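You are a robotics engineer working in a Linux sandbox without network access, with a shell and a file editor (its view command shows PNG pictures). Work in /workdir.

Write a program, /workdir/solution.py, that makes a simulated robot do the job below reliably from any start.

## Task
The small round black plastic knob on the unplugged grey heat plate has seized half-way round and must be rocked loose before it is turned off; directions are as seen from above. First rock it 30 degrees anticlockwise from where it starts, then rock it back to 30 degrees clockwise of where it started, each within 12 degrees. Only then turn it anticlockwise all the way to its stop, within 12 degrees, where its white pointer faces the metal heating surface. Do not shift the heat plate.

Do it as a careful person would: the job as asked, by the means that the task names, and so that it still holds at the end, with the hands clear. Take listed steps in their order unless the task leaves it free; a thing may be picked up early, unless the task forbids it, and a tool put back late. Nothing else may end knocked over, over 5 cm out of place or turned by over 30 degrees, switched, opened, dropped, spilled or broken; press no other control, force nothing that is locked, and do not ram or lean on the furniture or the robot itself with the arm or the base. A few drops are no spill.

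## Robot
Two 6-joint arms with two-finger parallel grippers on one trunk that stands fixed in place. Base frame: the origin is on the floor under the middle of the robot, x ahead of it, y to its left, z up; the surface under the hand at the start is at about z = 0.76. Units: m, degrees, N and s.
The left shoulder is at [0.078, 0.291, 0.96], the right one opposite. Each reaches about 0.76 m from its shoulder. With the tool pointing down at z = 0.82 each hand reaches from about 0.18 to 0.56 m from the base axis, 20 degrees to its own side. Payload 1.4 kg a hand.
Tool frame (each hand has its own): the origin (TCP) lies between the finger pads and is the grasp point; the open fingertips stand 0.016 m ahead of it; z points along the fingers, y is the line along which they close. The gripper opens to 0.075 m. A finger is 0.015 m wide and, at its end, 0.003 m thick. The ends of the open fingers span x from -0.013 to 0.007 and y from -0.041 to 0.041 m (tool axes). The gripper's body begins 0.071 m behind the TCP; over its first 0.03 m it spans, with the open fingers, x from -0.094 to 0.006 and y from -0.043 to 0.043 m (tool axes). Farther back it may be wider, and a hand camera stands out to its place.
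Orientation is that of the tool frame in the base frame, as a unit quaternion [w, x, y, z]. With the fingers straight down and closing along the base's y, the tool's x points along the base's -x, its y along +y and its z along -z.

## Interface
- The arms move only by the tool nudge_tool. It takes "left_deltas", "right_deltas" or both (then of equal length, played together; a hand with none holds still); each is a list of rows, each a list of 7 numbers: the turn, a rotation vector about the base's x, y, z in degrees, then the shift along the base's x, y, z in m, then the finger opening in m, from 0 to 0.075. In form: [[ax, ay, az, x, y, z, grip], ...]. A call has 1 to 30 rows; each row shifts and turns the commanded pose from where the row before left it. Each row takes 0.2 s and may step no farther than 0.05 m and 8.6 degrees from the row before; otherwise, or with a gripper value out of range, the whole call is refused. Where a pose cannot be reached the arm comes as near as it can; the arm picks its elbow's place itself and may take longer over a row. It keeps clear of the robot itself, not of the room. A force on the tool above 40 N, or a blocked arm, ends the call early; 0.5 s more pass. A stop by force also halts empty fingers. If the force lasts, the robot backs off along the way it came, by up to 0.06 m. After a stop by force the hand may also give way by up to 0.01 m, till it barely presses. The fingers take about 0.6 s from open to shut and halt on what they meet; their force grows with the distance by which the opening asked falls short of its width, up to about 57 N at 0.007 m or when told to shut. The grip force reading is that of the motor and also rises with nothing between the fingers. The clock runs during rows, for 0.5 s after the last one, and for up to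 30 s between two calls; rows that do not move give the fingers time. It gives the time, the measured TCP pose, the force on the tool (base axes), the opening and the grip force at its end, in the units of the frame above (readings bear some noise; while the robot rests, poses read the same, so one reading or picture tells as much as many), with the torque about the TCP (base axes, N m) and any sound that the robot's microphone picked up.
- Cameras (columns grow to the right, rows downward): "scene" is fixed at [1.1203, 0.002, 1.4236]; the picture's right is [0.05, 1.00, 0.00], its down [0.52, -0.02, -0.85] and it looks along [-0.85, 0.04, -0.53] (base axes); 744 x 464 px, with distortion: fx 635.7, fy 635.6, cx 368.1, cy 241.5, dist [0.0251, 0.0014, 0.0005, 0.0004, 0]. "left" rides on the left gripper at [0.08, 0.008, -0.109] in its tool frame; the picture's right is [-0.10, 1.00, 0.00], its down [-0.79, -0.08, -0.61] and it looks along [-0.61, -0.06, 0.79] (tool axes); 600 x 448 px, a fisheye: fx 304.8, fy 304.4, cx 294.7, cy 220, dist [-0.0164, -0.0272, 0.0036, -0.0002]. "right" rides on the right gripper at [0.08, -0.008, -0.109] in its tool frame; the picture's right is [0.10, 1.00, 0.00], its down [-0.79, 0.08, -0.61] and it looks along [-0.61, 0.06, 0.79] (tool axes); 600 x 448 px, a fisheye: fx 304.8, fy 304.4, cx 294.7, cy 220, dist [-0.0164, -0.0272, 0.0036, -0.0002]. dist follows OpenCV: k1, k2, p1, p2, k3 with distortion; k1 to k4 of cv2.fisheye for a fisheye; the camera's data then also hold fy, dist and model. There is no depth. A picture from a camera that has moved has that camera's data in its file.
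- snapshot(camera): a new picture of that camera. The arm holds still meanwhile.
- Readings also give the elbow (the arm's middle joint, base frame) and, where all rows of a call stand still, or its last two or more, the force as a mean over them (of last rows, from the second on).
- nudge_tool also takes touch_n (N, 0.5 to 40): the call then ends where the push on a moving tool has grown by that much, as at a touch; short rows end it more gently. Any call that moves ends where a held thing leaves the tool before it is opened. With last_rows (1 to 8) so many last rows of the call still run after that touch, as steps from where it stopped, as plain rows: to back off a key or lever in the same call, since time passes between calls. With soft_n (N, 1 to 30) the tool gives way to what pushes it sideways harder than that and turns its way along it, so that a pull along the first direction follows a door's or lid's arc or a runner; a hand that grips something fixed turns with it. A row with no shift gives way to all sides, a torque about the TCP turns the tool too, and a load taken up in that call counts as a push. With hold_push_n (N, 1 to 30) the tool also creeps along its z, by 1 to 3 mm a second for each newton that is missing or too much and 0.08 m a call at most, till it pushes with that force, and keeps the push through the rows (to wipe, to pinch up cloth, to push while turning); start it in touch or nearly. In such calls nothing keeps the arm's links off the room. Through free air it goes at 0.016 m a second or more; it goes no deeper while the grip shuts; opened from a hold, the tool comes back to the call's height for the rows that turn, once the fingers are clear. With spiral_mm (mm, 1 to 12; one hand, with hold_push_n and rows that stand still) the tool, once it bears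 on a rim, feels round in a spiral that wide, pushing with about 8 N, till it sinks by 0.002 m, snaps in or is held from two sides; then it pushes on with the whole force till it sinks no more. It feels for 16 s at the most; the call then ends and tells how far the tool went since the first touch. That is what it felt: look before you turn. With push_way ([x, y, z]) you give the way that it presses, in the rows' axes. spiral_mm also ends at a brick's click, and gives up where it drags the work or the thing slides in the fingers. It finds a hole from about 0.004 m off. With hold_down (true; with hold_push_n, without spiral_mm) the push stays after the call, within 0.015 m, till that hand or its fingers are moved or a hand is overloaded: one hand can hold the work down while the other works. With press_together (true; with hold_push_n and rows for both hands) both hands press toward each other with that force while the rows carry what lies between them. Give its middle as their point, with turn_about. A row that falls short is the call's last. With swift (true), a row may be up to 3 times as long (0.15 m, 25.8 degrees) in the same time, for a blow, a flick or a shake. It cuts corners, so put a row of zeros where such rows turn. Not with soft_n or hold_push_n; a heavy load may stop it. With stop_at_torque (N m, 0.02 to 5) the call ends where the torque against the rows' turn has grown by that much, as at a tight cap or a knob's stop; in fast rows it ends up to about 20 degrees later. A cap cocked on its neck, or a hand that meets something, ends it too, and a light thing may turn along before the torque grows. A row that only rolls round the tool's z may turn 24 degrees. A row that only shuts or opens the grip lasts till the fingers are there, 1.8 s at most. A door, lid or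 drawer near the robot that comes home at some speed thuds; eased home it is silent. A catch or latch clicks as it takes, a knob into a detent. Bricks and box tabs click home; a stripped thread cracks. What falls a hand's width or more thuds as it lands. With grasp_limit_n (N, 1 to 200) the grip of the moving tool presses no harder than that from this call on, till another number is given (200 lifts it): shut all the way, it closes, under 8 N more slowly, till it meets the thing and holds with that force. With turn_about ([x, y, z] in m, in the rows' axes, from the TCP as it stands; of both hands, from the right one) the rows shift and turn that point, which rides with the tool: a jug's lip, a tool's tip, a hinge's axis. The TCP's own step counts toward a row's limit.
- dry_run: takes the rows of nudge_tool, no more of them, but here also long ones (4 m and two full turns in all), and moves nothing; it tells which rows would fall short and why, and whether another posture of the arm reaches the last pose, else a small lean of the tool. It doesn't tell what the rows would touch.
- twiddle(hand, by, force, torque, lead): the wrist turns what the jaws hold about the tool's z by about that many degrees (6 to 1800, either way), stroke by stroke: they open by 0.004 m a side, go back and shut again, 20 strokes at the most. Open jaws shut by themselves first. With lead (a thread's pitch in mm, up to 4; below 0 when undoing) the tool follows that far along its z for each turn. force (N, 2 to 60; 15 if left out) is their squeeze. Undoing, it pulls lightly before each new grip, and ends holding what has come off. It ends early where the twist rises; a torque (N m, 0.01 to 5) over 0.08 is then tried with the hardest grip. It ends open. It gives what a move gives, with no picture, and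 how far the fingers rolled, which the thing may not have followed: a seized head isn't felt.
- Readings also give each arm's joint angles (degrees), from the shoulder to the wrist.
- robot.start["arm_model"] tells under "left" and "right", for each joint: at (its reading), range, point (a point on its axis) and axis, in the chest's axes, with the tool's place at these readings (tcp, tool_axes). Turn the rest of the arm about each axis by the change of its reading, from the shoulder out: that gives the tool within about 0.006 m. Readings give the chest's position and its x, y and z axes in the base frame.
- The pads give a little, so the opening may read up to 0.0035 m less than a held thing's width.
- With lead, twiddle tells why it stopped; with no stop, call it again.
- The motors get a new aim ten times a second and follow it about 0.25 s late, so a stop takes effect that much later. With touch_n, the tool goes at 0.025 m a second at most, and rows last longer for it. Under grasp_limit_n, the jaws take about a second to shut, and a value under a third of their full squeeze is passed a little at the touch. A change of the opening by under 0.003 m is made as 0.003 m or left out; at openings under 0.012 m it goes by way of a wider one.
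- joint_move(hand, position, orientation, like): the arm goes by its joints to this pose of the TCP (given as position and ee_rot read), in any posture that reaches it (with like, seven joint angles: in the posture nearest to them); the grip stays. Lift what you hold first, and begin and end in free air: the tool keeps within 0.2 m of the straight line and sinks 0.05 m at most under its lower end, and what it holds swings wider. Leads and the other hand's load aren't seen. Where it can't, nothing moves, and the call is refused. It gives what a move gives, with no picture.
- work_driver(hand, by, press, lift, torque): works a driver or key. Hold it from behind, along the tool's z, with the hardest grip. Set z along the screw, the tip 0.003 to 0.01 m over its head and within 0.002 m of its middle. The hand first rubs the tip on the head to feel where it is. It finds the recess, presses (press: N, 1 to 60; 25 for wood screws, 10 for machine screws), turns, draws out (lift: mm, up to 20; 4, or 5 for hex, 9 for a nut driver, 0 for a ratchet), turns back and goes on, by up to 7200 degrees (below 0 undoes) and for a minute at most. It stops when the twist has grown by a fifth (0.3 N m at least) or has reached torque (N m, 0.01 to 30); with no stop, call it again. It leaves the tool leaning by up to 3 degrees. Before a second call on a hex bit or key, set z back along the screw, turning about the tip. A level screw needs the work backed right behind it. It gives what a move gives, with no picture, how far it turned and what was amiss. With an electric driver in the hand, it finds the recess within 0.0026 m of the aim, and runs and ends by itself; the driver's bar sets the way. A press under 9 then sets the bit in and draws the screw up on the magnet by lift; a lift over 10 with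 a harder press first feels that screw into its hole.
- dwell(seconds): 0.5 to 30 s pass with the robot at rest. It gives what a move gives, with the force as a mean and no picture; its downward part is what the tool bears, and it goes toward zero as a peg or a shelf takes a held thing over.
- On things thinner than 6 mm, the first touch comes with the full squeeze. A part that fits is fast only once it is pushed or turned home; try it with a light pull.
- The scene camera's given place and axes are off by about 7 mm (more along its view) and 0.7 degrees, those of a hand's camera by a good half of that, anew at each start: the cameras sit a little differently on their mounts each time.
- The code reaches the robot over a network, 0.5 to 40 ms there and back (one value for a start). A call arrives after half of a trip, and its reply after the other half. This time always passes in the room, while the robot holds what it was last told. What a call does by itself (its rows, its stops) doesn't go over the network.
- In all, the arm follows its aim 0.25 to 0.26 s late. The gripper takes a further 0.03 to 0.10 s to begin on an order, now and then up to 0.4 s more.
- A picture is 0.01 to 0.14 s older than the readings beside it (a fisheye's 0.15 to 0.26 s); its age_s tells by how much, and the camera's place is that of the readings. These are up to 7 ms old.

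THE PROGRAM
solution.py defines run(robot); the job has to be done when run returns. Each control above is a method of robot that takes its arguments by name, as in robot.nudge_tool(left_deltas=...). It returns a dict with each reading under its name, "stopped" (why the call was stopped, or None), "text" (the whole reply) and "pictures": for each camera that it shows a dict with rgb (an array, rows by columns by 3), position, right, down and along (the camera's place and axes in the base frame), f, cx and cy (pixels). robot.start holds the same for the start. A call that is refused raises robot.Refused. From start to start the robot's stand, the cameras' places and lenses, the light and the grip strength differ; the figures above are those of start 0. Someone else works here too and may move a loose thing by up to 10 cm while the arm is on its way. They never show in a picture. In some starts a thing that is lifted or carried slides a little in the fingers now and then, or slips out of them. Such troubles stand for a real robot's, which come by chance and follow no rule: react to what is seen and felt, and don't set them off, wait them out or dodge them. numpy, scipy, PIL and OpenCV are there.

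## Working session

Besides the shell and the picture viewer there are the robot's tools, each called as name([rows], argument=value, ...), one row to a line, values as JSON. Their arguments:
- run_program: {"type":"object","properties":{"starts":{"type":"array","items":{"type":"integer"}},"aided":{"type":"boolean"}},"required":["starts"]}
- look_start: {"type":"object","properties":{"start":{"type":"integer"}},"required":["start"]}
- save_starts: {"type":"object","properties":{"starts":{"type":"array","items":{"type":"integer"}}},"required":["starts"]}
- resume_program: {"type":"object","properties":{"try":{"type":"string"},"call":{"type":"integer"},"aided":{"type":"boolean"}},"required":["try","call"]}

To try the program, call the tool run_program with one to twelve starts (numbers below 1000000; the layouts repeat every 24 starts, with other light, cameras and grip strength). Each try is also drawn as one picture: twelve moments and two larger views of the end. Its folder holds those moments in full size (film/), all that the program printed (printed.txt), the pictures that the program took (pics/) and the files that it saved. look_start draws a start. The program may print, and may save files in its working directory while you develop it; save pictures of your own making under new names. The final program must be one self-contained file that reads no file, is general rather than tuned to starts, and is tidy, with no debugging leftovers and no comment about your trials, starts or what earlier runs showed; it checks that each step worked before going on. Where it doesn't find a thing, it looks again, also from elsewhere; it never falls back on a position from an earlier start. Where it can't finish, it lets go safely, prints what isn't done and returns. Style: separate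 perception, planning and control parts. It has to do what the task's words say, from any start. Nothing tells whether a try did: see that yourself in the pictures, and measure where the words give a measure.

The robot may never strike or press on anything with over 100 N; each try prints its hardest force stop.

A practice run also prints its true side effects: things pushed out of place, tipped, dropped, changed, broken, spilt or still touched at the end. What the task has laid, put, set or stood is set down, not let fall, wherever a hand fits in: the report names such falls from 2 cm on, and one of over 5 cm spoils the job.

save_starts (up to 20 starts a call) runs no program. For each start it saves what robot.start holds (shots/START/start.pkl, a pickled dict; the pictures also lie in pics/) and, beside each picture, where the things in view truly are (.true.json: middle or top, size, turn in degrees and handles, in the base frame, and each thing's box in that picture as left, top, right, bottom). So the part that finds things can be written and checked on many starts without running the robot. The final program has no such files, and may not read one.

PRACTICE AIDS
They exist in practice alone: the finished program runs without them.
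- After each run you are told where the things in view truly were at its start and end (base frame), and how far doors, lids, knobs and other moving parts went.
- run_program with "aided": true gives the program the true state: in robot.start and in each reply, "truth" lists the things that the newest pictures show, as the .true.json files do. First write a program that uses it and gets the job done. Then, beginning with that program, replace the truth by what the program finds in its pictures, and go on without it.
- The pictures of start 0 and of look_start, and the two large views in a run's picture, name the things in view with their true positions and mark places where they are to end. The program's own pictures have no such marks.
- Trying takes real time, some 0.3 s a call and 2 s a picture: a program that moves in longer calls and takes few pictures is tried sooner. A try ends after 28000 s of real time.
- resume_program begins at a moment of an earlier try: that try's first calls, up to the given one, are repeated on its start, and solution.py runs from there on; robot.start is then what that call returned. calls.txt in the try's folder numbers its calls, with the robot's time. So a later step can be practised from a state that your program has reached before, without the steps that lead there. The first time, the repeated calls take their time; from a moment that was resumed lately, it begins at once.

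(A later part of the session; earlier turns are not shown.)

```bash
cd /workdir && cat src/rest.py && cat src/dev.py
```

```text
# ------------------------------------------------------------------ planning

BENCH_HEIGHT = 0.76
WORKSPACE = pose(shift=(0.42, -0.03, BENCH_HEIGHT + PANEL_OVER_BENCH))
GRIP_POINT = np.array([-0.001, 0.0, 0.010])     # the spot between the pads for the knob's axis
GRIP_HEIGHT = 0.012                             # its height; the tips stay well off the panel
HOVER = 0.035                                   # heights over the gripping pose
OVERVIEW = 0.075
ROCK = 30.0
OFF = 0.0
# (lean, swing to either side), best first; more lean and less swing reach farther.
GRIPS = ((13.5, 68), (19.0, 68), (19.0, 40), (26.0, 35), (30.0, 20))
# One attempt each: how far the swing is set off to one side, for other views of the knob.
SKEWS = (0, 0, 12, -12, 0, 20, -20, 0, 12, -12, 0, 0)


@dataclass
class Plan:
    """How the knob is held; heading is the middle of the hand's swing, in the plate frame."""
    hand: str
    heading: float
    lean: float
    sweep: float

    def tool(self, swing, height=0.0):
        """The tool's pose in the plate frame."""
        return (pose((0, 0, self.heading + swing), (0, 0, GRIP_HEIGHT + height))
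                @ pose((0, 180 - self.lean, 0)) @ pose(shift=-GRIP_POINT))

    def first_swing(self, turns):
        """Where to take hold, so that as much as can be of these turns fits into the sweep."""
        low, high = min(0, *turns), max(0, *turns)
        if high - low < 2 * self.sweep - 10:
            return -(low + high) / 2
        return -np.sign(turns[0]) * self.sweep


def candidate_plans(plate, shoulders, skew):
    """Ways to hold the knob, best first, with the hand leaning toward its shoulder."""
    reaches = {hand: plate[:2, 3] - shoulder[:2] for hand, shoulder in shoulders.items()}
    for lean, sweep in GRIPS:
        for hand in sorted(reaches, key=lambda name: norm(reaches[name])):
            azimuth = np.degrees(np.arctan2(reaches[hand][1], reaches[hand][0]))
            yield Plan(hand, wrap(azimuth + skew - yaw_of(plate)), lean, sweep)


def rest_pose(hand):
    return pose((0, 180, 0), (0.25, 0.22 if hand == "left" else -0.22, BENCH_HEIGHT + 0.23))


def survey_poses(hand):
    """Poses from which the hand's camera overlooks the bench."""
    side = 1 if hand == "left" else -1
    return [pose((0, 0, side * yaw), (x, side * y, BENCH_HEIGHT + 0.21)) @ pose((0, 160, 0))
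            for x, y, yaw in ((0.39, 0.04, -35), (0.45, 0.2, -10))]


class PlateTrack:
    """The plate's pose in terms of the arm's readings, which changes as the hand swings."""

    def __init__(self, swings, plates):
        self.origin = plates[0]
        steps = [difference(self.origin, plate) for plate in plates]
        self.terms = np.polyfit(swings, steps, 2)

    def at(self, swing):
        return displaced(self.origin, np.array([swing ** 2, swing, 1]) @ self.terms)

    def correct(self, swing, plate):
        """Shift the whole track so that it passes through this sighting."""
        self.terms[-1] += difference(self.at(swing), plate)


# ------------------------------------------------------------------- control

OPEN = 0.075
STRADDLE = 0.044
GRIP_FORCE = 25.0
FIRM_GRIP_FORCE = 45.0
SAG = 0.002                                     # how far the free tool hangs under its aim
CENTRED = np.array([0.0012, 0.0004, 0.001])     # the grip's tolerance along the tool's axes
LIGHT_JOINTS = slice(3, 6)                      # the elbow and the wrist's first two
TURN_STEP = 15.0
ANGLE_TOLERANCE = 2.5
OFF_TOLERANCE = 5.0


class Setback(Exception):
    """A step didn't work; the hand has to let go and begin anew."""


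class Impasse(Exception):
    """Going on would do harm; the hand has to let go for good."""


class Arm:
    """One arm with its gripper and camera; aim is the pose that it was last told to take."""

    def __init__(self, robot, hand):
        self.robot, self.hand = robot, hand
        self.reading = robot.start
        self.aim = self.tool
        self.grip = OPEN
        self.mount = None
        self.calibrated = False
        self.finger_views = []

    @property
    def tool(self):
        w, x, y, z = self.reading[f"{self.hand}_ee_rot"]
        return pose(Rotation.from_quat([x, y, z, w]).as_rotvec(degrees=True),
                    self.reading[f"{self.hand}_position"])

    @property
    def opening(self):
        return self.reading[f"{self.hand}_grip_width"]

    @property
    def twist_lag(self):
        """How far the hand trails its aim in an anticlockwise turn."""
        return difference(self.tool, self.aim)[2]

    @property
    def shoulder(self):
        start = self.robot.start
        point = np.array(start["arm_model"][self.hand]["point"][0])
        return start["chest position"] + point @ np.array(start["chest axes"])

    def rows(self, waypoints):
        steps = map(difference, [self.aim] + waypoints, waypoints)
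        return {f"{self.hand}_deltas": [[*map(float, step), self.grip] for step in steps]}

    def can_reach(self, waypoints):
        return "every row is in reach" in self.robot.dry_run(**self.rows(waypoints))["text"]

    def follow(self, waypoints, **options):
        """Pass through the waypoints, one a row, and come to rest."""
        self.reading = self.robot.nudge_tool(**self.rows(waypoints + waypoints[-1:] * 2), **options)
        self.aim = waypoints[-1]
        if self.reading["stopped"] or "out of reach" in self.reading["text"]:
            self.aim = self.tool
            raise Setback(f"the {self.hand} arm stopped short: "
                          f"{self.reading['stopped'] or 'out of reach'}")

    def move(self, goal, stride=0.015):
        step = difference(self.aim, goal)
        count = int(np.clip(np.ceil(max(norm(step[:3]) / 5, norm(step[3:]) / stride)), 1, 28))
        self.follow([displaced(self.aim, step * (i + 1) / count) for i in range(count)])

    def joint_axes(self):
        """Each joint's axis and a point on it in the base frame, from the shoulder out."""
        model = self.robot.start["arm_model"][self.hand]
        turns = np.subtract(self.reading[f"{self.hand}_joint angles"], model["at"])
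        chest_axes = np.transpose(self.reading["chest axes"])
        link = pose(turn_of(chest_axes), self.reading["chest position"])
        axes, points = [], []
        for turn, axis, point in zip(turns, np.array(model["axis"]), np.array(model["point"])):
            axes.append(link[:3, :3] @ axis)
            points.append(transform(link, point))
            link = link @ pose(turn * axis, point) @ pose(shift=-point)
        return np.array(axes), np.array(points)

    def trim(self, shift):
        """Shift the tool in its own axes by elbow and wrist alone, since the shoulder sticks."""
        axes, points = (part[LIGHT_JOINTS] for part in self.joint_axes())
        shift = self.tool[:3, :3] @ shift
        turns = np.linalg.solve(np.cross(axes, self.tool[:3, 3] - points).T, shift)
        self.move(displaced(self.aim, np.r_[np.degrees(turns) @ axes, shift]), stride=0.003)

    def jiggle(self):
        """Work the fingers to and fro, so that sticking joints slip now and not in the grasp."""
        for opening in (self.grip - 0.008, self.grip):
            self.set_grip(opening)

    def relax(self):
        """Take the spring load off the joints, so that the tool neither creeps nor pushes."""
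        self.move(pose(shift=(0, 0, SAG)) @ self.tool, stride=0.004)

    def rest(self):
        self.move(rest_pose(self.hand))

    def set_grip(self, opening, **options):
        self.grip = opening
        self.follow([self.aim] * 3, **options)

    def view(self):
        return View(self.robot.snapshot(camera=self.hand)["pictures"][self.hand], self.opening)

    def calibrate(self, view):
        """Improve the camera's mount with one more picture of the empty fingers."""
        self.finger_views = self.finger_views[-7:] + [view]
        nominal = inv(self.tool) @ view.pose
        mount = find_mount(self.finger_views, nominal)
        self.calibrated = mount is not None
        self.mount = mount if self.calibrated else nominal


class KnobJob:
    """The job's state and steps."""

    def __init__(self, robot):
        self.robot = robot
        self.arms = {hand: Arm(robot, hand) for hand in ("left", "right")}
        self.arm = self.plan = self.track = None
        self.pointer = None     # the pointer's angle as last known
        self.rocks = None       # the pointer angles still to be rocked to, in order
        self.is_off = False
        self.place = None       # the plate's pose before it was first touched
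        self.swing = 0.0        # the hand's angle from the middle of its sweep
        self.hold = None        # the gripping tool's aim in the plate frame, at no swing
        self.grip_force = GRIP_FORCE

    def views_of_bench(self):
        """Pictures of the bench from ever more places."""
        def scene():
            return View(self.robot.snapshot(camera="scene")["pictures"]["scene"])

        yield scene()
        for arm in self.arms.values():
            for place in survey_poses(arm.hand):
                if arm.can_reach([place]):
                    arm.move(place)
                    view = arm.view()
                    arm.calibrate(view)
                    view.mask_gripper(arm.mount)
                    yield view
                    yield scene()
            arm.rest()

    def find_plate(self):
        """The plate's rough pose in the base frame."""
        for view in self.views_of_bench():
            for rise in (0.0, 0.03, -0.03):
                frame = inv(view.pose) @ WORKSPACE @ pose(shift=(0, 0, rise))
                placing = search_plate(view, frame, 0.4, range(0, 360, 6), tilt=2.0)
                if placing is not None:
                    plate = view.pose @ placing
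                    return pose((0, 0, yaw_of(plate)), plate[:3, 3])
        raise Setback("the heat plate wasn't found")

    def sight(self, view, expected):
        """The plate's pose in terms of the arm's readings and the pointer's angle, or None each."""
        view.mask_gripper(self.arm.mount)
        camera = self.arm.tool @ self.arm.mount
        guess = inv(camera) @ expected
        placing = fit_plate(view, guess, tilt=4.0)
        if placing is None:
            placing = search_plate(view, guess, 0.05, range(-18, 19, 3), tilt=4.0)
        if placing is None:
            return None, None
        return camera @ placing, read_pointer(view, placing)

    def look(self):
        """Sight the plate anew, and make sure that it has stayed in its place."""
        expected = self.track.at(self.swing)
        plate, pointer = self.sight(self.arm.view(), expected)
        if plate is not None and norm(difference(expected, plate)[3:]) > 0.006:
            raise Setback("the heat plate isn't where it was")
        return plate, pointer

    def relocate(self):
        """Bring the track up to date, and return the plate's pose."""
        plate, _ = self.look()
        if plate is None:
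            raise Setback("the heat plate is lost from view")
        self.track.correct(self.swing, plate)
        return plate

    def choose_plan(self, plate, skew):
        """Take the best plan whose whole sweep is in reach with some margin."""
        shoulders = {hand: arm.shoulder for hand, arm in self.arms.items()}
        for plan in candidate_plans(plate, shoulders, skew):
            sweep = plan.sweep
            stops = ((0, OVERVIEW), (sweep, HOVER), (0, HOVER), (-sweep, HOVER), (-sweep, 0))
            margin = pose(shift=transform(pose((0, 0, plan.heading)), np.array([0.012, 0, 0.005])))
            if self.arms[plan.hand].can_reach([plate @ margin @ plan.tool(*s) for s in stops]):
                self.plan, self.arm = plan, self.arms[plan.hand]
                return
        raise Setback("the knob is out of reach")

    def rehearse(self, plate):
        """Swing the open hand over the knob, to learn its axis and where its pointer stands."""
        arm, plan = self.arm, self.plan
        stops = [(share * plan.sweep, HOVER) for share in (0.95, 0.5, 0, -0.5, -0.95)]
        plates, pointers = {}, []
        for swing, height in [(0, OVERVIEW)] + stops:
            arm.move(plate @ plan.tool(swing, height))
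            view = arm.view()
            arm.calibrate(view)
            seen, pointer = self.sight(view, plate)
            if seen is not None:
                plate = plates[swing] = seen
            elif height == OVERVIEW:
                raise Setback("the heat plate isn't under the hand")
            if pointer is not None:
                pointers.append(pointer)
        if not arm.calibrated or len(plates) < 4 or len(pointers) < 3:
            raise Setback("the knob and the fingers don't show well enough")
        self.track = PlateTrack(list(plates), list(plates.values()))
        if any(norm(difference(self.track.at(s), p)[3:]) > 0.004 for s, p in plates.items()):
            raise Setback("the views of the heat plate don't agree")
        self.pointer = float(np.median(pointers))

    def steer(self, height, tolerance):
        """Bring the grip point by sight to the knob's axis, this high over the gripping pose."""
        spot = np.array([0, 0, GRIP_HEIGHT + height])
        for _ in range(25):
            plate = self.relocate()
            miss = transform(inv(self.arm.tool) @ plate, spot) - GRIP_POINT
            if all(abs(miss) < tolerance):
                return
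            self.arm.trim(0.7 * miss)
            self.arm.jiggle()
        raise Setback("the fingers couldn't be centred on the knob")

    def grasp(self):
        """Lower the fingers round the knob, centre them and shut them."""
        arm, plan = self.arm, self.plan
        self.swing = plan.first_swing([goal - self.pointer for goal in self.rocks + [OFF]])
        arm.grip = STRADDLE
        arm.move(self.track.at(self.swing) @ plan.tool(self.swing, HOVER))
        arm.move(self.relocate() @ plan.tool(self.swing, 0.02))
        arm.relax()
        for height, tolerance in ((0.014, 0.003), (0.005, 0.002), (0.0, CENTRED)):
            self.steer(height, tolerance)
        if self.place is None:
            self.place = self.track.at(0)
        arm.set_grip(0.0, grasp_limit_n=self.grip_force)
        self.check_hold()
        arm.relax()
        self.hold = pose((0, 0, -self.swing)) @ inv(self.relocate()) @ arm.aim

    def check_hold(self):
        if abs(self.arm.opening - 2 * KNOB_RADIUS) > 0.005:
            raise Setback("the fingers don't hold the knob")

    def swing_by(self, angle):
        """Carry the hand round the knob's axis."""
        swings = np.linspace(self.swing, self.swing + angle, int(abs(angle) / 2.5) + 2)[1:]
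        self.swing = swings[-1]
        self.arm.follow([self.track.at(s) @ pose((0, 0, s)) @ self.hold for s in swings])
        self.check_hold()

    def turn_to(self, goal):
        """Turn the knob step by step, checking by its pointer that it follows the hand."""
        unseen = 0
        for _ in range(20):
            if abs(goal - self.pointer) < ANGLE_TOLERANCE:
                return
            step = np.clip(goal - self.pointer, -TURN_STEP, TURN_STEP)
            step = np.clip(self.swing + step, -self.plan.sweep, self.plan.sweep) - self.swing
            if abs(step) < 1:
                raise Setback("the hand is at the end of its sweep")
            self.swing_by(step)
            plate, pointer = self.look()
            dragged = 0.0 if plate is None else difference(self.track.at(self.swing), plate)[2]
            if dragged * np.sign(step) > 7:
                self.swing_by(-dragged)
                raise Impasse("the heat plate turns along with the knob")
            unseen = unseen + 1 if pointer is None else 0
            if unseen > 2:
                raise Setback("the pointer is lost from view")
            if pointer is not None and abs(pointer - self.pointer - step) > 7:
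                break
            self.pointer = self.pointer + step if pointer is None else pointer
        self.grip_force = FIRM_GRIP_FORCE
        raise Setback("the knob doesn't follow the hand")

    def ease_to_stop(self):
        """Turn on by a few degrees at most, until the stop holds the wrist back."""
        free_lag = self.arm.twist_lag
        for _ in range(7):
            self.swing_by(1.0)
            if self.arm.twist_lag > free_lag + 0.8:
                return

    def let_go(self):
        """Open the fingers and draw them back from the knob."""
        arm = self.arm
        if arm is None or arm.grip == OPEN:
            return
        arm.relax()
        arm.set_grip(STRADDLE)
        if arm.opening < STRADDLE - 0.008:
            raise Setback("the fingers didn't open")
        arm.move(arm.aim @ pose(shift=(0, 0, -0.05)), stride=0.005)
        arm.set_grip(OPEN)

    def rest(self):
        for arm in self.arms.values():
            arm.rest()

    def withdraw(self):
        """Let go and bring both hands to rest; tells whether they got there."""
        for _ in range(3):
            try:
                self.let_go()
                self.rest()
                return True
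            except (Setback, self.robot.Refused) as reason:
                print(f"While withdrawing: {reason}.")
        return False

    def attempt(self, skew):
        """Find the knob, take hold of it and do as much as is left of the job."""
        plate = self.find_plate()
        self.rest()
        self.choose_plan(plate, skew)
        self.rehearse(plate)
        if self.rocks is None:
            print(f"The pointer starts at {self.pointer:.1f} degrees from OFF.")
            self.rocks = [self.pointer + ROCK, self.pointer - ROCK]
        if self.rocks or abs(self.pointer - OFF) > ANGLE_TOLERANCE:
            self.grasp()
            while self.rocks:
                self.turn_to(self.rocks[0])
                self.rocks.pop(0)
                print(f"Rocked to {self.pointer:.1f} degrees.")
            self.turn_to(OFF)
            self.ease_to_stop()
            self.let_go()
            _, pointer = self.sight(self.arm.view(), self.track.at(self.swing))
            if pointer is None or abs(pointer - OFF) > OFF_TOLERANCE:
                raise Setback("the released knob isn't seen to be at OFF")
            self.pointer = pointer
        self.is_off = True

    def outcome(self):
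        if self.is_off:
            return f"Done: the knob is at its stop, {self.pointer:.1f} degrees from OFF by sight."
        steps = ["rocking the knob anticlockwise", "rocking it clockwise", "turning it off"]
        done = 0 if self.rocks is None else 2 - len(self.rocks)
        return f"Not done: {', '.join(steps[done:])}."


def run(robot):
    job = KnobJob(robot)
    clear = job.withdraw()
    for skew in SKEWS:
        if job.is_off or not clear:
            break
        try:
            job.attempt(skew)
        except (Setback, robot.Refused) as reason:
            print(f"Letting go, because {reason}.")
        except Impasse as reason:
            print(f"Giving up, because {reason}.")
            break
        finally:
            clear = job.withdraw()
    print(job.outcome())
    if not clear:
        print("Not done: bringing the hands to rest.")


# ---- dev harness
import pickle as _p
_run=run
_F=open('dev.txt','w')
def _w(*a): print(*a,file=_F,flush=True)
np.set_printoptions(linewidth=200,suppress=True)
_S=np.repeat([1,1000],3)
_LOG=[]
class _Rob:
    def __init__(s,r): s.r=r;s.start=r.start;s.Refused=r.Refused;s.truth=None;s.n=0
    def __getattr__(s,n):
        def f(**k):
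            o=getattr(s.r,n)(**k);s.n+=1
            t={x['name']:x for x in o.get('truth',[])}
            if 'heat plate dial' in t: s.truth=(t['heat plate dial']['now'],t['heat plate dial']['pivot'],t.get('heat plate',{}).get('yaw'),min([c[2] for c in t.get('heat plate cord',{}).get('corners',[[0,0,0]])]))
            _LOG.append((n,k,{a:b for a,b in o.items() if a!='truth'},s.truth));return o
        return f
_look=KnobJob.look
def _l(s):
    ex=s.track.at(s.swing);p,ptr=_look(s);a=s.arm;r=a.reading;h=a.hand
    if p is None: _w(s.robot.n,'NOPLATE');return p,ptr
    G=pose(shift=GRIP_POINT);Z=pose((0,0,-s.plan.heading-s.swing))
    _w(s.robot.n,'sw %.0f ptr %.1f'%(s.swing,np.nan if ptr is None else ptr),s.robot.truth or '','trk',(difference(ex,p)*_S).round(1),'rel',(difference(Z@s.plan.tool(s.swing)@G,Z@inv(p)@a.tool@G)*_S).round(1),'lag',(difference(a.aim,a.tool)*_S).round(1)[2:],'F',np.round(r.get(h+'_mean force',0)),'Tz',r[h+'_torque'][2],'w',a.opening)
    return p,ptr
KnobJob.look=_l
_re=KnobJob.rehearse
def _r(s,p):
    _w(s.plan);_re(s,p);_w('ptr',s.pointer,'drift',(difference(s.track.at(-60),s.track.at(60))*_S).round(1))
KnobJob.rehearse=_r
def run(robot):
    _p.dump({k:v for k,v in robot.start.items()},open('start.pkl','wb'))
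    try: _run(_Rob(robot))
    finally: _p.dump(_LOG,open('log.pkl','wb'))
```

```bash
cd /workdir && cat src/perception.py && cat mkexp4.py && ls runs | tail -20
```

```text
"""Rock the heat plate's seized knob loose, then turn it to its OFF stop.

Perception fits a model of the plate's control panel to the pictures, reads the
knob's pointer, and finds the hand camera's true mount from the fingers' outline.
Planning picks a hand and a leaning grip that keeps the wrist over the knob, so
that the arm's big joints hardly move and the plate is not dragged.
Control steers the fingers onto the knob by sight and turns it in short steps,
reading the pointer after each.

Poses are 4 x 4 matrices, lengths are in m and angles in degrees. The plate frame
has its origin where the knob's axis meets the panel, x toward the heating surface
and z up; pointer angles count anticlockwise from its x, so that OFF is 0.
"""
from dataclasses import dataclass

import cv2
import numpy as np
from numpy.linalg import inv, norm
from scipy.ndimage import gaussian_filter1d
from scipy.spatial.transform import Rotation

# ------------------------------------------------------------------ geometry


def pose(turn=(0, 0, 0), shift=(0, 0, 0)):
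    """The pose with this rotation vector and position."""
    matrix = np.eye(4)
    matrix[:3, :3] = Rotation.from_rotvec(turn, degrees=True).as_matrix()
    matrix[:3, 3] = shift
    return matrix


def turn_of(matrix):
    return Rotation.from_matrix(matrix[:3, :3]).as_rotvec(degrees=True)


def yaw_of(matrix):
    return np.degrees(np.arctan2(matrix[1, 0], matrix[0, 0]))


def difference(start, goal):
    """The turn and the shift, in the base's axes, that lead from start to goal."""
    return np.r_[turn_of(goal @ inv(start)), goal[:3, 3] - start[:3, 3]]


def displaced(start, step):
    """The pose that such a turn and shift lead to."""
    return pose(turn_of(pose(step[:3]) @ start), start[:3, 3] + step[3:])


def transform(matrix, points):
    return points @ matrix[:3, :3].T + matrix[:3, 3]


def wrap(angle):
    return (angle + 180.0) % 360.0 - 180.0


# ---------------------------------------------------------------- perception

# The heat plate's shape; rectangles are (x from, x to, y from, y to) in its frame.
PANEL = (-0.0270, 0.0300, -0.0300, 0.0940)
DISPLAY = (-0.0088, 0.0128, 0.0402, 0.0859)
WARNING = (-0.0235, -0.0185, 0.0410, 0.0880)
HEATING_SURFACE = (0.0340, 0.1950, -0.0260, 0.0900)
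HEATING_SURFACE_TOP = 0.008
PANEL_OVER_BENCH = 0.042
KNOB_RADIUS = 0.011
KNOB_TOP = 0.0162
POINTER_SPAN = (0.0040, 0.0092)

# A shut finger's outline as the hand camera sees it, in the tool frame: down its
# inner face's far edge, round the tip and up its outer ridge.
FINGER = np.array([[-0.0472, 0.0021, -0.0320], [-0.0177, 0.0000, 0.0000],
                   [-0.0049, 0.0001, 0.0150], [0.0062, 0.0001, 0.0150],
                   [0.0062, 0.0027, 0.0150], [0.0064, 0.0074, -0.0123],
                   [0.0066, 0.0222, -0.0480]])
FINGER_SAMPLES = (10, 5, 3, 1, 7, 10)


class View:
    """A picture with its lens, its reported pose and, for a hand camera, the grip's opening."""

    def __init__(self, picture, opening=None):
        self.lens = picture
        self.opening = opening
        rgb = np.asarray(picture["rgb"], np.float32)
        self.grey = rgb.mean(axis=2)
        self.warmth = np.log((rgb[..., 0] + 10) / (rgb[..., 2] + 10))
        self.clear = np.zeros_like(self.grey)
        self.clear[3:-3, 3:-3] = 1
        axes = np.column_stack([picture["right"], picture["down"], picture["along"]])
        self.pose = pose(turn_of(axes), picture["position"])

    def project(self, points):
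        """Pixels of points in the camera's frame; those out of its field land off the picture."""
        x, y, z = np.moveaxis(points, -1, 0)
        k = self.lens.get("dist", np.zeros(5))
        radius = np.hypot(x, y) + 1e-12
        angle = np.arctan2(radius, z)
        if self.lens.get("model") == "fisheye":
            a2 = angle ** 2
            scale = angle * (1 + a2 * (k[0] + a2 * (k[1] + a2 * (k[2] + a2 * k[3])))) / radius
            u, v = x * scale, y * scale
        else:
            x, y = x / np.maximum(z, 1e-3), y / np.maximum(z, 1e-3)
            r2 = x * x + y * y
            scale = 1 + r2 * (k[0] + r2 * (k[1] + r2 * k[4]))
            u = x * scale + 2 * k[2] * x * y + k[3] * (r2 + 2 * x * x)
            v = y * scale + 2 * k[3] * x * y + k[2] * (r2 + 2 * y * y)
        pixels = np.stack([self.lens["cx"] + u * self.lens["f"],
                           self.lens["cy"] + v * self.lens.get("fy", self.lens["f"])], axis=-1)
        return np.where((angle < 1.05)[..., None], pixels, -100.0)

    def mask_gripper(self, mount):
        """Mark the pixels that the fingers and the gripper's body cover."""
        base = [[0.007, 0.027, -0.066], [0.007, 0.002, -0.072], [-0.062, 0.003, -0.048]]
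        for side in (-1, 1):
            corners = finger_corners(np.vstack([FINGER, base]), side, self.opening)
            polygon = np.rint(self.project(transform(inv(mount), corners))).astype(np.int32)
            cv2.fillPoly(self.clear, [polygon], 0)
            cv2.polylines(self.clear, [polygon], True, 0, 7)
            self.clear[polygon[len(FINGER) - 1, 1] + 25:] = 0

    def shows(self, pixels):
        return sample(self.clear, pixels) > 0.99


def sample(image, pixels):
    """The image's values at a list or a grid of pixels."""
    grid = np.asarray(pixels, np.float32).reshape(len(pixels), -1, 2)
    return cv2.remap(image, grid, None, cv2.INTER_LINEAR).reshape(pixels.shape[:-1])


def finger_corners(corners, side, opening):
    return (corners + [0, opening / 2, 0]) * [1, side, 1]


def outline(corners, counts):
    """Points along a polyline, each with a second one just ahead of it: shape (n, 2, 3)."""
    pieces = []
    for start, end, count in zip(corners, corners[1:], counts):
        points = start + (np.arange(count)[:, None] + 0.5) / count * (end - start)
        pieces.append(np.stack([points, points + 1e-4 * (end - start) / norm(end - start)], 1))
    return np.concatenate(pieces)


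def rectangle_outline(box, short, long):
    x0, x1, y0, y1 = box
    corners = np.array([[x0, y0, 0], [x0, y1, 0], [x1, y1, 0], [x1, y0, 0], [x0, y0, 0]])
    return outline(corners, (long, short, long, short))


def fingers_outline(opening):
    return np.concatenate([
        outline(finger_corners(FINGER, 1, opening), FINGER_SAMPLES),
        outline(finger_corners(FINGER, -1, opening)[::-1], FINGER_SAMPLES[::-1])])


def inside(points, box, margin=0.0):
    x, y = points[..., 0], points[..., 1]
    return ((x > box[0] - margin) & (x < box[1] + margin)
            & (y > box[2] - margin) & (y < box[3] + margin))


def project_outline(view, edges, placing):
    """Pixels and outward normals of an outline that runs clockwise in the picture."""
    pixels = view.project(transform(placing, edges))
    along = pixels[:, 1] - pixels[:, 0]
    normals = along[:, ::-1] * [1, -1] / (norm(along, axis=1, keepdims=True) + 1e-12)
    return pixels[:, 0], normals


def find_edges(view, edges, placing, reach):
    """Match outline points to the strongest outward brightening within reach pixels."""
    pixels, normals = project_outline(view, edges, placing)
    pitch, pad = 0.25, 8
    offsets = np.arange(-reach - pad * pitch, reach + (pad + 0.5) * pitch, pitch)
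    profiles = sample(view.grey, pixels[:, None] + normals[:, None] * offsets[:, None])
    slopes = gaussian_filter1d(profiles, 2.5, axis=1, order=1) / pitch
    peaks = slopes >= np.maximum(np.roll(slopes, 1, axis=1), np.roll(slopes, -1, axis=1))
    best = np.argmax((peaks * slopes / (profiles + 15))[:, pad:-pad], axis=1) + pad
    before, peak, after = (slopes[np.arange(len(best)), best + i] for i in (-1, 0, 1))
    found = (peak >= np.maximum(before, after)) & (peak > 2.5)
    offset = offsets[best] + 0.5 * pitch * (before - after) / (before - 2 * peak + after - 1e-9)
    return edges[found, 0], (pixels + normals * offset[:, None])[found], normals[found]


def fit_outlines(outlines, guess, spread, reaches):
    """Fit a thing's pose in the camera's frame to (view, outline) pairs.

    spread tells how far each of its three turns and shifts may lie from the guess.
    """
    def misfit(change):
        placing = guess @ pose(*np.split(change * spread, 2))
        return np.concatenate([
            np.sum((view.project(transform(placing, points)) - pixels) * normals, axis=1)
            for view, points, pixels, normals in matches])

    change, placing = np.zeros(6), guess
    for reach in reaches:
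        matches = [(view, *find_edges(view, edges, placing, reach)) for view, edges in outlines]
        for scale in (reach, reach / 2, reach / 4, reach / 4):
            error = misfit(change)
            slopes = np.column_stack([(misfit(change + 1e-3 * e) - error) / 1e-3
                                      for e in np.eye(6)])
            weighted = slopes.T / (scale ** 2 + error ** 2)
            change = change - np.linalg.solve(weighted @ slopes + np.eye(6),
                                              weighted @ error + change)
        placing = guess @ pose(*np.split(change * spread, 2))
    return placing


def support(view, edges, placing):
    """The share of an outline that lies on edges in the picture."""
    if len(edges) < 6:
        return 0.0
    points, pixels, _ = find_edges(view, edges, placing, 1.5)
    gaps = norm(view.project(transform(placing, points)) - pixels, axis=1)
    return np.sum(gaps < 0.8) / len(edges)


def find_mount(views, nominal):
    """The hand camera's pose in the tool frame, or None if the fingers don't stand out."""
    steps = np.linspace(-0.015, 0.015, 21)
    shifts = np.stack(np.meshgrid(steps, steps, steps), axis=-1).reshape(-1, 3)
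    outlines = [(view, fingers_outline(view.opening)) for view in views]
    score = np.zeros(len(shifts))
    for view, edges in outlines:
        down, right = np.gradient(cv2.GaussianBlur(np.log(view.grey + 10), (0, 0), 2))
        strength = np.hypot(right, down) + 0.02
        _, normals = project_outline(view, edges, inv(nominal))
        pixels = view.project(transform(inv(nominal), edges[:, 0] + shifts[:, None]))
        score += sample(right / strength, pixels) @ normals[:, 0]
        score += sample(down / strength, pixels) @ normals[:, 1]
    guess = inv(nominal) @ pose(shift=shifts[np.argmax(score)])
    placing = fit_outlines(outlines, guess, np.repeat([0.4, 0.004], 3), (4, 2, 1.5))
    share = np.mean([support(view, edges, placing) for view, edges in outlines])
    return inv(placing) if share > 0.5 else None


def exposed(view, placing, points):
    """Which points on the panel are hidden by neither gripper, knob nor heating surface."""
    rays = inv(placing)[:3, 3] - points
    rays = rays / np.maximum(rays[:, 2:], 1e-6)
    hidden = inside(points + rays * HEATING_SURFACE_TOP, HEATING_SURFACE, 0.001)
    for height in (KNOB_TOP / 2, KNOB_TOP):
        hidden |= norm((points + rays * height)[:, :2], axis=1) < KNOB_RADIUS + 0.002
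    return ~hidden & view.shows(view.project(transform(placing, points)))


def has_panel_colours(view, placing):
    """Whether the display is darker and the warning yellower than the panel, where they show."""
    def level(image, box):
        grid = np.meshgrid(np.linspace(*box[:2], 7)[1:-1], np.linspace(*box[2:], 30)[1:-1], 0)
        points = np.stack(grid, axis=-1).reshape(-1, 3)
        points = points[exposed(view, placing, points)]
        if len(points) < 20:
            return np.nan
        return sample(image, view.project(transform(placing, points))).mean()

    bare = (WARNING[1] + 0.001, DISPLAY[0] - 0.001, KNOB_RADIUS * 2, DISPLAY[3])
    too_light = level(view.grey, DISPLAY) > 0.8 * level(view.grey, bare)
    too_blue = level(view.warmth, WARNING) < level(view.warmth, bare) + 0.1
    return not (too_light or too_blue)


def refine_plate(view, guess, tilt):
    """Fit the panel's edges from a guess; gives the share of them that match, and the pose."""
    edges = np.concatenate([rectangle_outline(PANEL, 16, 30), rectangle_outline(DISPLAY, 8, 16)])
    spread = np.array([tilt, tilt, 5.0, 0.01, 0.01, 0.01])
    wide = np.clip(0.003 * view.lens["f"] / norm(guess[:3, 3]), 2.5, 7)
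    # From a rough guess, the panel's rear edge is easily mistaken for the heating surface's.
    distinct = edges[edges[:, 0, 0] < PANEL[1]]
    placing = guess
    for chosen, reaches in ((distinct, (wide, wide / 2)), (edges, (2, 1.5))):
        visible = chosen[exposed(view, placing, chosen[:, 0])]
        if len(visible) < 0.3 * len(chosen):
            return 0.0, placing
        placing = fit_outlines([(view, visible)], placing, spread, reaches)
    crosswise = visible[:, 0, 0] == visible[:, 1, 0]
    return min(support(view, visible[part], placing) for part in (crosswise, ~crosswise)), placing


def fit_plate(view, guess, tilt):
    """The plate's pose near a guess, in the camera's frame; None if the picture shows none."""
    offsets = 0.006 * np.array([[0, 0, 0], [-1, 0, 0], [1, 0, 0], [0, -1, 0], [0, 1, 0]])
    fits = [refine_plate(view, guess @ pose(shift=offset), tilt) for offset in offsets]
    share, placing = max(fits, key=lambda fit: fit[0])
    return placing if share > 0.85 and has_panel_colours(view, placing) else None


def panel_candidates(view, frame, extent, yaws):
    """Poses, best first, at which the panel's pattern shows in the plane z = 0 of frame."""
    pitch, half = 0.002, 41
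    middle = np.array([0.005, np.mean(PANEL[2:]), 0.0])

    def grid(count):
        steps = np.arange(-count, count + 1) * pitch
        return np.stack(np.meshgrid(steps, steps, 0, indexing="ij"), axis=-1)[:, :, 0]

    def total(image, kernel):
        return cv2.matchTemplate(image, kernel, cv2.TM_CCORR)

    plane = grid(int(extent / pitch) + half) + middle
    pixels = view.project(transform(frame, plane))
    seen = view.shows(pixels).astype(np.float32)
    image = np.log((sample(view.grey, pixels) + 15) / 80) * seen
    found = []
    for yaw in yaws:
        spots = transform(pose((0, 0, -yaw), middle), grid(half))
        used = (inside(spots, PANEL, 0.005)
                | inside(spots - [0.016, 0, 0], PANEL)).astype(np.float32)
        boxes = [inside(spots, box) for box in (DISPLAY, WARNING, PANEL, HEATING_SURFACE)]
        pattern = np.select(boxes, [-1.0, 0.2, -0.1, 0.4], 0.55).astype(np.float32) * used
        count = np.maximum(total(seen, used), 1)
        mean_image, mean_pattern = total(image, used) / count, total(seen, pattern) / count
        covariance = total(image, pattern) / count - mean_image * mean_pattern
        variances = (np.maximum(total(image ** 2, used) / count - mean_image ** 2, 0.02)
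                     * np.maximum(total(seen, pattern ** 2) / count - mean_pattern ** 2, 0.05))
        coverage = count / used.sum()
        score = covariance / np.sqrt(variances) * coverage ** 0.15 * (coverage > 0.45)
        peaks = (score == cv2.dilate(score, np.ones((15, 15)))) & (score > 0.5)
        for row, column in np.argwhere(peaks):
            centre = plane[row + half, column + half]
            found.append((score[row, column], pose((0, 0, yaw), centre) @ pose(shift=-middle)))
    found.sort(key=lambda item: -item[0])
    return [frame @ candidate for _, candidate in found[:12]]


def search_plate(view, frame, extent, yaws, tilt):
    """Search round frame (given in the camera's frame) for the plate; its pose there, or None."""
    for candidate in panel_candidates(view, frame, extent, yaws):
        placing = fit_plate(view, candidate, tilt)
        if placing is not None:
            return placing
    return None


def read_pointer(view, placing):
    """The white pointer's angle in the plate frame, or None if it doesn't stand out."""
    angles = np.arange(-180.0, 180.0, 0.5)
    outward = np.column_stack([np.cos(np.radians(angles)), np.sin(np.radians(angles)), 0 * angles])
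    across = np.cross([0, 0, 1], outward)
    bar = outward[:, None] * np.linspace(*POINTER_SPAN, 12)[:, None] + [0, 0, KNOB_TOP]

    def stripe(offset):
        return sample(view.grey, view.project(transform(placing, bar + offset * across[:, None])))

    white = (stripe(-0.0006) + stripe(0) + stripe(0.0006)) / 3
    contrast = np.mean(white - (stripe(-0.0022) + stripe(0.0022)) / 2, axis=1)
    best = np.argmax(contrast)
    away = wrap(angles - angles[best])
    if contrast[best] < max(8.0, 2 * contrast[abs(away) > 40].max()):
        return None
    weights = np.maximum(contrast - contrast[best] / 2, 0)
    return float(wrap(angles[best] + weights @ away / weights.sum()))
import sys
open('solution.py','w').write(open('src/perception.py').read()+open('src/rest.py').read()+'''
def run(robot):
    np.set_printoptions(linewidth=200,suppress=True)
    F=open('dev.txt','w');cnt={}
    job=KnobJob(robot);job.withdraw();plate=job.find_plate();job.rest();job.choose_plan(plate,0);job.rehearse(plate)
    a,plan=job.arm,job.plan;h=a.hand;job.swing=-30.;a.grip=STRADDLE
    rng=np.random.default_rng(int(plate[0,3]*1e7))
    a.move(job.track.at(-30)@plan.tool(-30,HOVER));a.move(job.relocate()@plan.tool(-30,.02));a.relax()
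    job.steer(.014,.003);job.steer(.005,.002)
    def state():
        t={x['name']:x for x in a.reading['truth']}
        if 'heat plate cord' not in t or 'heat plate' not in t: t={x['name']:x for x in robot.snapshot(camera='scene')['truth']}
        if 'heat plate cord' not in t or abs(t['heat plate']['yaw']+135)>1: return 'JUMP'
        return 'TWITCH' if min(c[2] for c in t['heat plate cord']['corners'])>.7835 else ''
    def trial(name,close):
        try: job.steer(0,CENTRED*[1.3,1.2,1.3])
        except Setback as e: print(e,state());return True
        if state(): print('before',state());return True
        m=transform(inv(a.tool)@job.track.at(-30),np.array([0,0,GRIP_HEIGHT]))-GRIP_POINT;t0=a.reading['clock'];p0=a.tool
        try: close()
        except Setback as e: print(e)
        s=state();cnt[name]=cnt.get(name,0)+1
        line=(name,cnt[name],(m*1000).round(1),round(a.reading['clock']-t0,1),a.opening,a.reading[h+'_finger_force'],((inv(p0)@a.tool)[:3,3]*1000).round(1),s)
        a.set_grip(STRADDLE);line+=(state(),)
        print(*line,file=F,flush=True)
        if state(): print(*line)
        return bool(state())
    lim=lambda n:(lambda:a.set_grip(0.,grasp_limit_n=n))
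'''+sys.stdin.read()+'''
    print(cnt)
''')
018_start14
018_start6
018_start7
018_start9
019_start14
020_start14
021_start14
021_start16
021_start17
021_start2
021_start6
021_start9
022_start0
022_start1
022_start2
022_start4
023_start0
023_start2
023_start4
023_start5
```

```bash
cd /workdir && for d in runs/023*; do echo $d; cat $d/printed.txt | tail -4; f=$(find $d -name dev.txt); tail -6 $f; done; tail -15 solution.py
```

```text
runs/023_start0
200 26 [0.5 0.1 0. ] 1.8 0.0228 56.4 [ 0.4 -0.2 -0.1]  JUMP
{200: 26}
200 21 [ 0.3 -0.  -0.1] 1.8 0.0228 56.2 [ 0.  -0.1 -0. ]  
200 22 [ 0.3  0.  -0.1] 1.8 0.0228 57.0 [-0.1 -0.1  0. ]  
200 23 [ 0.3  0.1 -0.1] 1.8 0.0228 56.7 [ 0.1  0.  -0.1]  
200 24 [ 0.3  0.1 -0.2] 1.8 0.0228 56.3 [ 0.1  0.  -0. ]  
200 25 [ 0.2  0.1 -0.2] 1.9 0.0228 56.7 [ 0.1  0.  -0. ]  
200 26 [0.5 0.1 0. ] 1.8 0.0228 56.4 [ 0.4 -0.2 -0.1]  JUMP
runs/023_start2
200 15 [-1.   0.2  0.6] 1.9 0.0229 56.0 [ 0.1 -0.3 -0.2]  JUMP
{200: 15}
200 10 [-0.1  0.1  0.2] 1.9 0.0229 56.3 [-0.  0.  0.]  
200 11 [-0.1  0.   0. ] 1.8 0.0229 55.8 [-0.  0.  0.]  
200 12 [-0.2  0.1  0.1] 1.8 0.0229 56.4 [0. 0. 0.]  
200 13 [ 1.2 -0.1  1.2] 1.8 0.0229 55.2 [ 0. -0.  0.]  
200 14 [0.8 0.2 1. ] 1.9 0.0229 55.9 [0.  0.1 0.1]  
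200 15 [-1.   0.2  0.6] 1.9 0.0229 56.0 [ 0.1 -0.3 -0.2]  JUMP
runs/023_start4
200 23 [-0.8  0.4 -1. ] 1.8 0.0229 57.9 [-0.4 -0.1 -0. ]  JUMP
{200: 23}
200 18 [-0.5 -0.  -0.8] 1.8 0.0229 58.0 [-0.   0.1  0. ]  
200 19 [-0.5 -0.1 -0.8] 1.8 0.0229 57.8 [ 0. -0.  0.]  
200 20 [-0.4 -0.  -0.8] 1.7 0.0229 57.9 [-0.1 -0.3  0.1]  
200 21 [-0.8  0.1 -0.8] 1.8 0.0229 57.7 [-0.4  0.   0.1]  
200 22 [-0.5  0.  -0.9] 1.7 0.0229 58.2 [ 0.  -0.1 -0. ]  
200 23 [-0.8  0.4 -1. ] 1.8 0.0229 57.9 [-0.4 -0.1 -0. ]  JUMP
runs/023_start5
200 26 [-0.4  0.  -0.3] 1.7 0.023 57.9 [-0.  0. -0.]  JUMP
{200: 26}
200 21 [-0.4  0.  -0.1] 1.8 0.023 58.1 [0. 0. 0.]  
200 22 [-0.4  0.   0.1] 1.8 0.023 58.1 [-0.1 -0.3  0.1]  
200 23 [-0.4  0.1  0.2] 2.0 0.023 58.3 [-0.1 -0.   0.1]  
200 24 [-0.5  0.  -0.1] 1.8 0.023 57.3 [-0.  -0.2 -0. ]  
200 25 [-0.5  0.  -0.1] 1.8 0.023 58.2 [-0.  0.  0.]  
200 26 [-0.4  0.  -0.3] 1.7 0.023 57.9 [-0.  0. -0.]  JUMP
        m=transform(inv(a.tool)@job.track.at(-30),np.array([0,0,GRIP_HEIGHT]))-GRIP_POINT;t0=a.reading['clock'];p0=a.tool
        try: close()
        except Setback as e: print(e)
        s=state();cnt[name]=cnt.get(name,0)+1
        line=(name,cnt[name],(m*1000).round(1),round(a.reading['clock']-t0,1),a.opening,a.reading[h+'_finger_force'],((inv(p0)@a.tool)[:3,3]*1000).round(1),s)
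        a.set_grip(STRADDLE);line+=(state(),)
        print(*line,file=F,flush=True)
        if state(): print(*line)
        return bool(state())
    lim=lambda n:(lambda:a.set_grip(0.,grasp_limit_n=n))
    for k in range(70):
        if trial(200,lim(200)): break
        a.trim(np.array([0,rng.uniform(-.0008,.0008),0]));a.jiggle()

    print(cnt)
```

```bash
cd /workdir && for d in runs/022*; do echo $d; cat $d/printed.txt | tail -4; f=$(find $d -name dev.txt); tail -4 $f; done; ls runs/023_start0 runs/023_start0/film; cat shots/0/pics/*scene*.true.json
```

```text
runs/022_start0
45 9 [-1.   0.  -1.1] 2.2 0.0231 42.2 [ 8.1 -0.4 -1.4] JUMP JUMP
{45: 9, 200: 8}
200 7 [-1.3 -0.  -1.1] 1.8 0.0228 56.9 [-0.1 -0.1  0. ]  
45 8 [-1.2  0.  -1.1] 2.2 0.0231 44.6 [ 0.1  0.3 -0. ]  
200 8 [-1.1  0.  -1.1] 1.8 0.0228 56.7 [ 0.1  0.1 -0. ]  
45 9 [-1.   0.  -1.1] 2.2 0.0231 42.2 [ 8.1 -0.4 -1.4] JUMP JUMP
runs/022_start1
{45: 25, 200: 25, 25: 30}
25 27 [ 0.9  0.  -0.3] 2.7 0.0232 23.1 [-0.1 -0.3  0. ]  
25 28 [ 0.9  0.  -0.3] 2.8 0.0232 22.4 [ 0.   0.1 -0. ]  
25 29 [ 0.9  0.  -0.3] 3.2 0.0232 22.6 [ 0.1  0.  -0. ]  
25 30 [ 0.9  0.  -0.3] 2.5 0.0232 23.1 [-0.  0.  0.]  
runs/022_start2
45 23 [ 0.1  0.  -0.3] 2.2 0.0232 39.9 [ 6.8  5.6 -1.2] JUMP JUMP
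{45: 23, 200: 22}
200 21 [ 0.1  0.  -0.2] 1.8 0.0229 55.5 [ 0. -0.  0.]  
45 22 [ 0.1  0.  -0.3] 2.2 0.0232 43.2 [ 0. -0.  0.]  
200 22 [ 0.1  0.  -0.2] 1.8 0.0229 56.4 [ 0. -0.  0.]  
45 23 [ 0.1  0.  -0.3] 2.2 0.0232 39.9 [ 6.8  5.6 -1.2] JUMP JUMP
runs/022_start4
25 7 [-0.6 -0.1 -0.5] 2.6 0.0233 22.8 [-0.2  0.2 -0. ]  JUMP
{45: 25, 200: 25, 25: 7}
25 4 [-0.7 -0.3 -0.7] 2.8 0.0233 22.7 [-0.  -0.4 -0. ]  
25 5 [-0.7 -0.  -0.6] 3.0 0.0233 23.2 [ 0.1  0.1 -0. ]  
25 6 [-0.6 -0.1 -0.6] 2.8 0.0233 22.3 [ 0.   0.1 -0.1]  
25 7 [-0.6 -0.1 -0.5] 2.6 0.0233 22.8 [-0.2  0.2 -0. ]  JUMP
runs/023_start0:
calls.txt
dev.txt
film
film.png
pics
printed.txt
solution.py

runs/023_start0/film:
00_0s.png
01_19s.png
02_35s.png
03_58s.png
04_84s.png
05_108s.png
06_128s.png
07_160s.png
08_198s.png
09_246s.png
10_289s.png
11_351s.png
{"time_s": 0.0, "things": [{"name": "heat plate dial", "centre": [0.405, 0.045, 0.812], "handles": [[0.405, 0.045, 0.815]], "moves": "turns", "axis": [0.0, 0.0, -1.0], "pivot": [0.405, 0.045, 0.802], "now": 90.0, "shut_open": [0.0, 180.0], "box": [354, 333, 370, 349]}, {"name": "bottle cap", "centre": [0.276, -0.29, 0.883], "size": [0.028, 0.028, 0.016], "yaw": -135.0, "tilt": 0, "foot_top_z": [0.875, 0.891], "box": [134, 251, 155, 268]}, {"name": "bottom cover", "centre": [0.148, -0.17, 0.762], "size": [0.298, 0.208, 0.005], "yaw": -133.0, "tilt": 0, "foot_top_z": [0.76, 0.765], "box": [144, 262, 336, 337]}, {"name": "heat plate plug", "centre": [0.417, -0.148, 0.781], "size": [0.036, 0.04, 0.043], "yaw": -136.0, "tilt": 1, "foot_top_z": [0.76, 0.803], "box": [213, 347, 252, 381]}, {"name": "small dish", "centre": [0.339, -0.226, 0.771], "size": [0.064, 0.064, 0.022], "yaw": -135.0, "tilt": 0, "foot_top_z": [0.76, 0.782], "box": [166, 322, 210, 358]}, {"name": "heat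 plate cord", "centre": [0.459, -0.083, 0.813], "corners": [[0.535, -0.11, 0.782], [0.53, -0.097, 0.812], [0.39, -0.082, 0.802], [0.397, -0.127, 0.793]], "top_z": 0.834, "box": [248, 341, 294, 430]}, {"name": "alcohol bottle", "centre": [0.276, -0.29, 0.824], "size": [0.048, 0.048, 0.128], "yaw": -135.0, "tilt": 0, "foot_top_z": [0.76, 0.888], "box": [133, 263, 172, 330]}, {"name": "heat plate", "centre": [0.488, 0.007, 0.785], "size": [0.13, 0.23, 0.05], "yaw": -135.0, "tilt": 0, "foot_top_z": [0.76, 0.81], "box": [243, 328, 425, 482]}, {"name": "screen cloth", "centre": [0.209, -0.374, 0.761], "corners": [[0.206, -0.471, 0.761], [0.304, -0.374, 0.761], [0.211, -0.273, 0.761], [0.113, -0.37, 0.761]], "top_z": 0.762, "own_corners": [[0.211, -0.273, 0.761], [0.113, -0.37, 0.761], [0.206, -0.471, 0.761], [0.304, -0.374, 0.761]], "lies_open": 1.0, "box": [60, 267, 176, 334]}, {"name": "phone", "centre": [0.46, -0.304, 0.764], "size": [0.07, 0.144, 0.008], "yaw": -131.0, "tilt": 0, "foot_top_z": [0.76, 0.768], "box": [58, 364, 173, 446]}, {"name": "phone", "centre": [0.4, -0.371, 0.764], "size": [0.07, 0.144, 0.008], "yaw": -138.0, "tilt": 0, "foot_top_z": [0.76, 0.768], "box": [24, 341, 137, 413]}, {"name": "small taped carton", "centre": [0.571, -0.172, 0.771], "size": [0.1, 0.06, 0.022], "yaw": -107.0, "tilt": 0, "foot_top_z": [0.76, 0.782], "box": [149, 428, 246, 484]}, {"name": "precision screwdriver", "centre": [0.584, 0.243, 0.767], "size": [0.012, 0.012, 0.118], "yaw": 39.0, "tilt": 87, "foot_top_z": [0.758, 0.776], "box": [494, 431, 549, 480]}, {"name": "silver driver swivel", "centre": [0.623, 0.195, 0.77], "moves": "turns", "axis": [0.63, -0.77, 0.05], "pivot": [0.621, 0.197, 0.77], "now": -0.0, "shut_open": [0.0, 360.0], "box": [486, 471, 501, 483]}, {"name": "test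 key", "centre": [0.266, -0.461, 0.776], "handles": [[0.266, -0.461, 0.778]], "moves": "slides", "axis": [0.0, 0.0, -1.0], "now": -0.0, "shut_open": [0.0, 0.002], "box": [45, 310, 57, 317]}, {"name": "battery tester", "centre": [0.304, -0.46, 0.771], "size": [0.11, 0.11, 0.022], "yaw": -135.0, "tilt": 0, "foot_top_z": [0.76, 0.782], "box": [-5, 301, 94, 369]}]}
```

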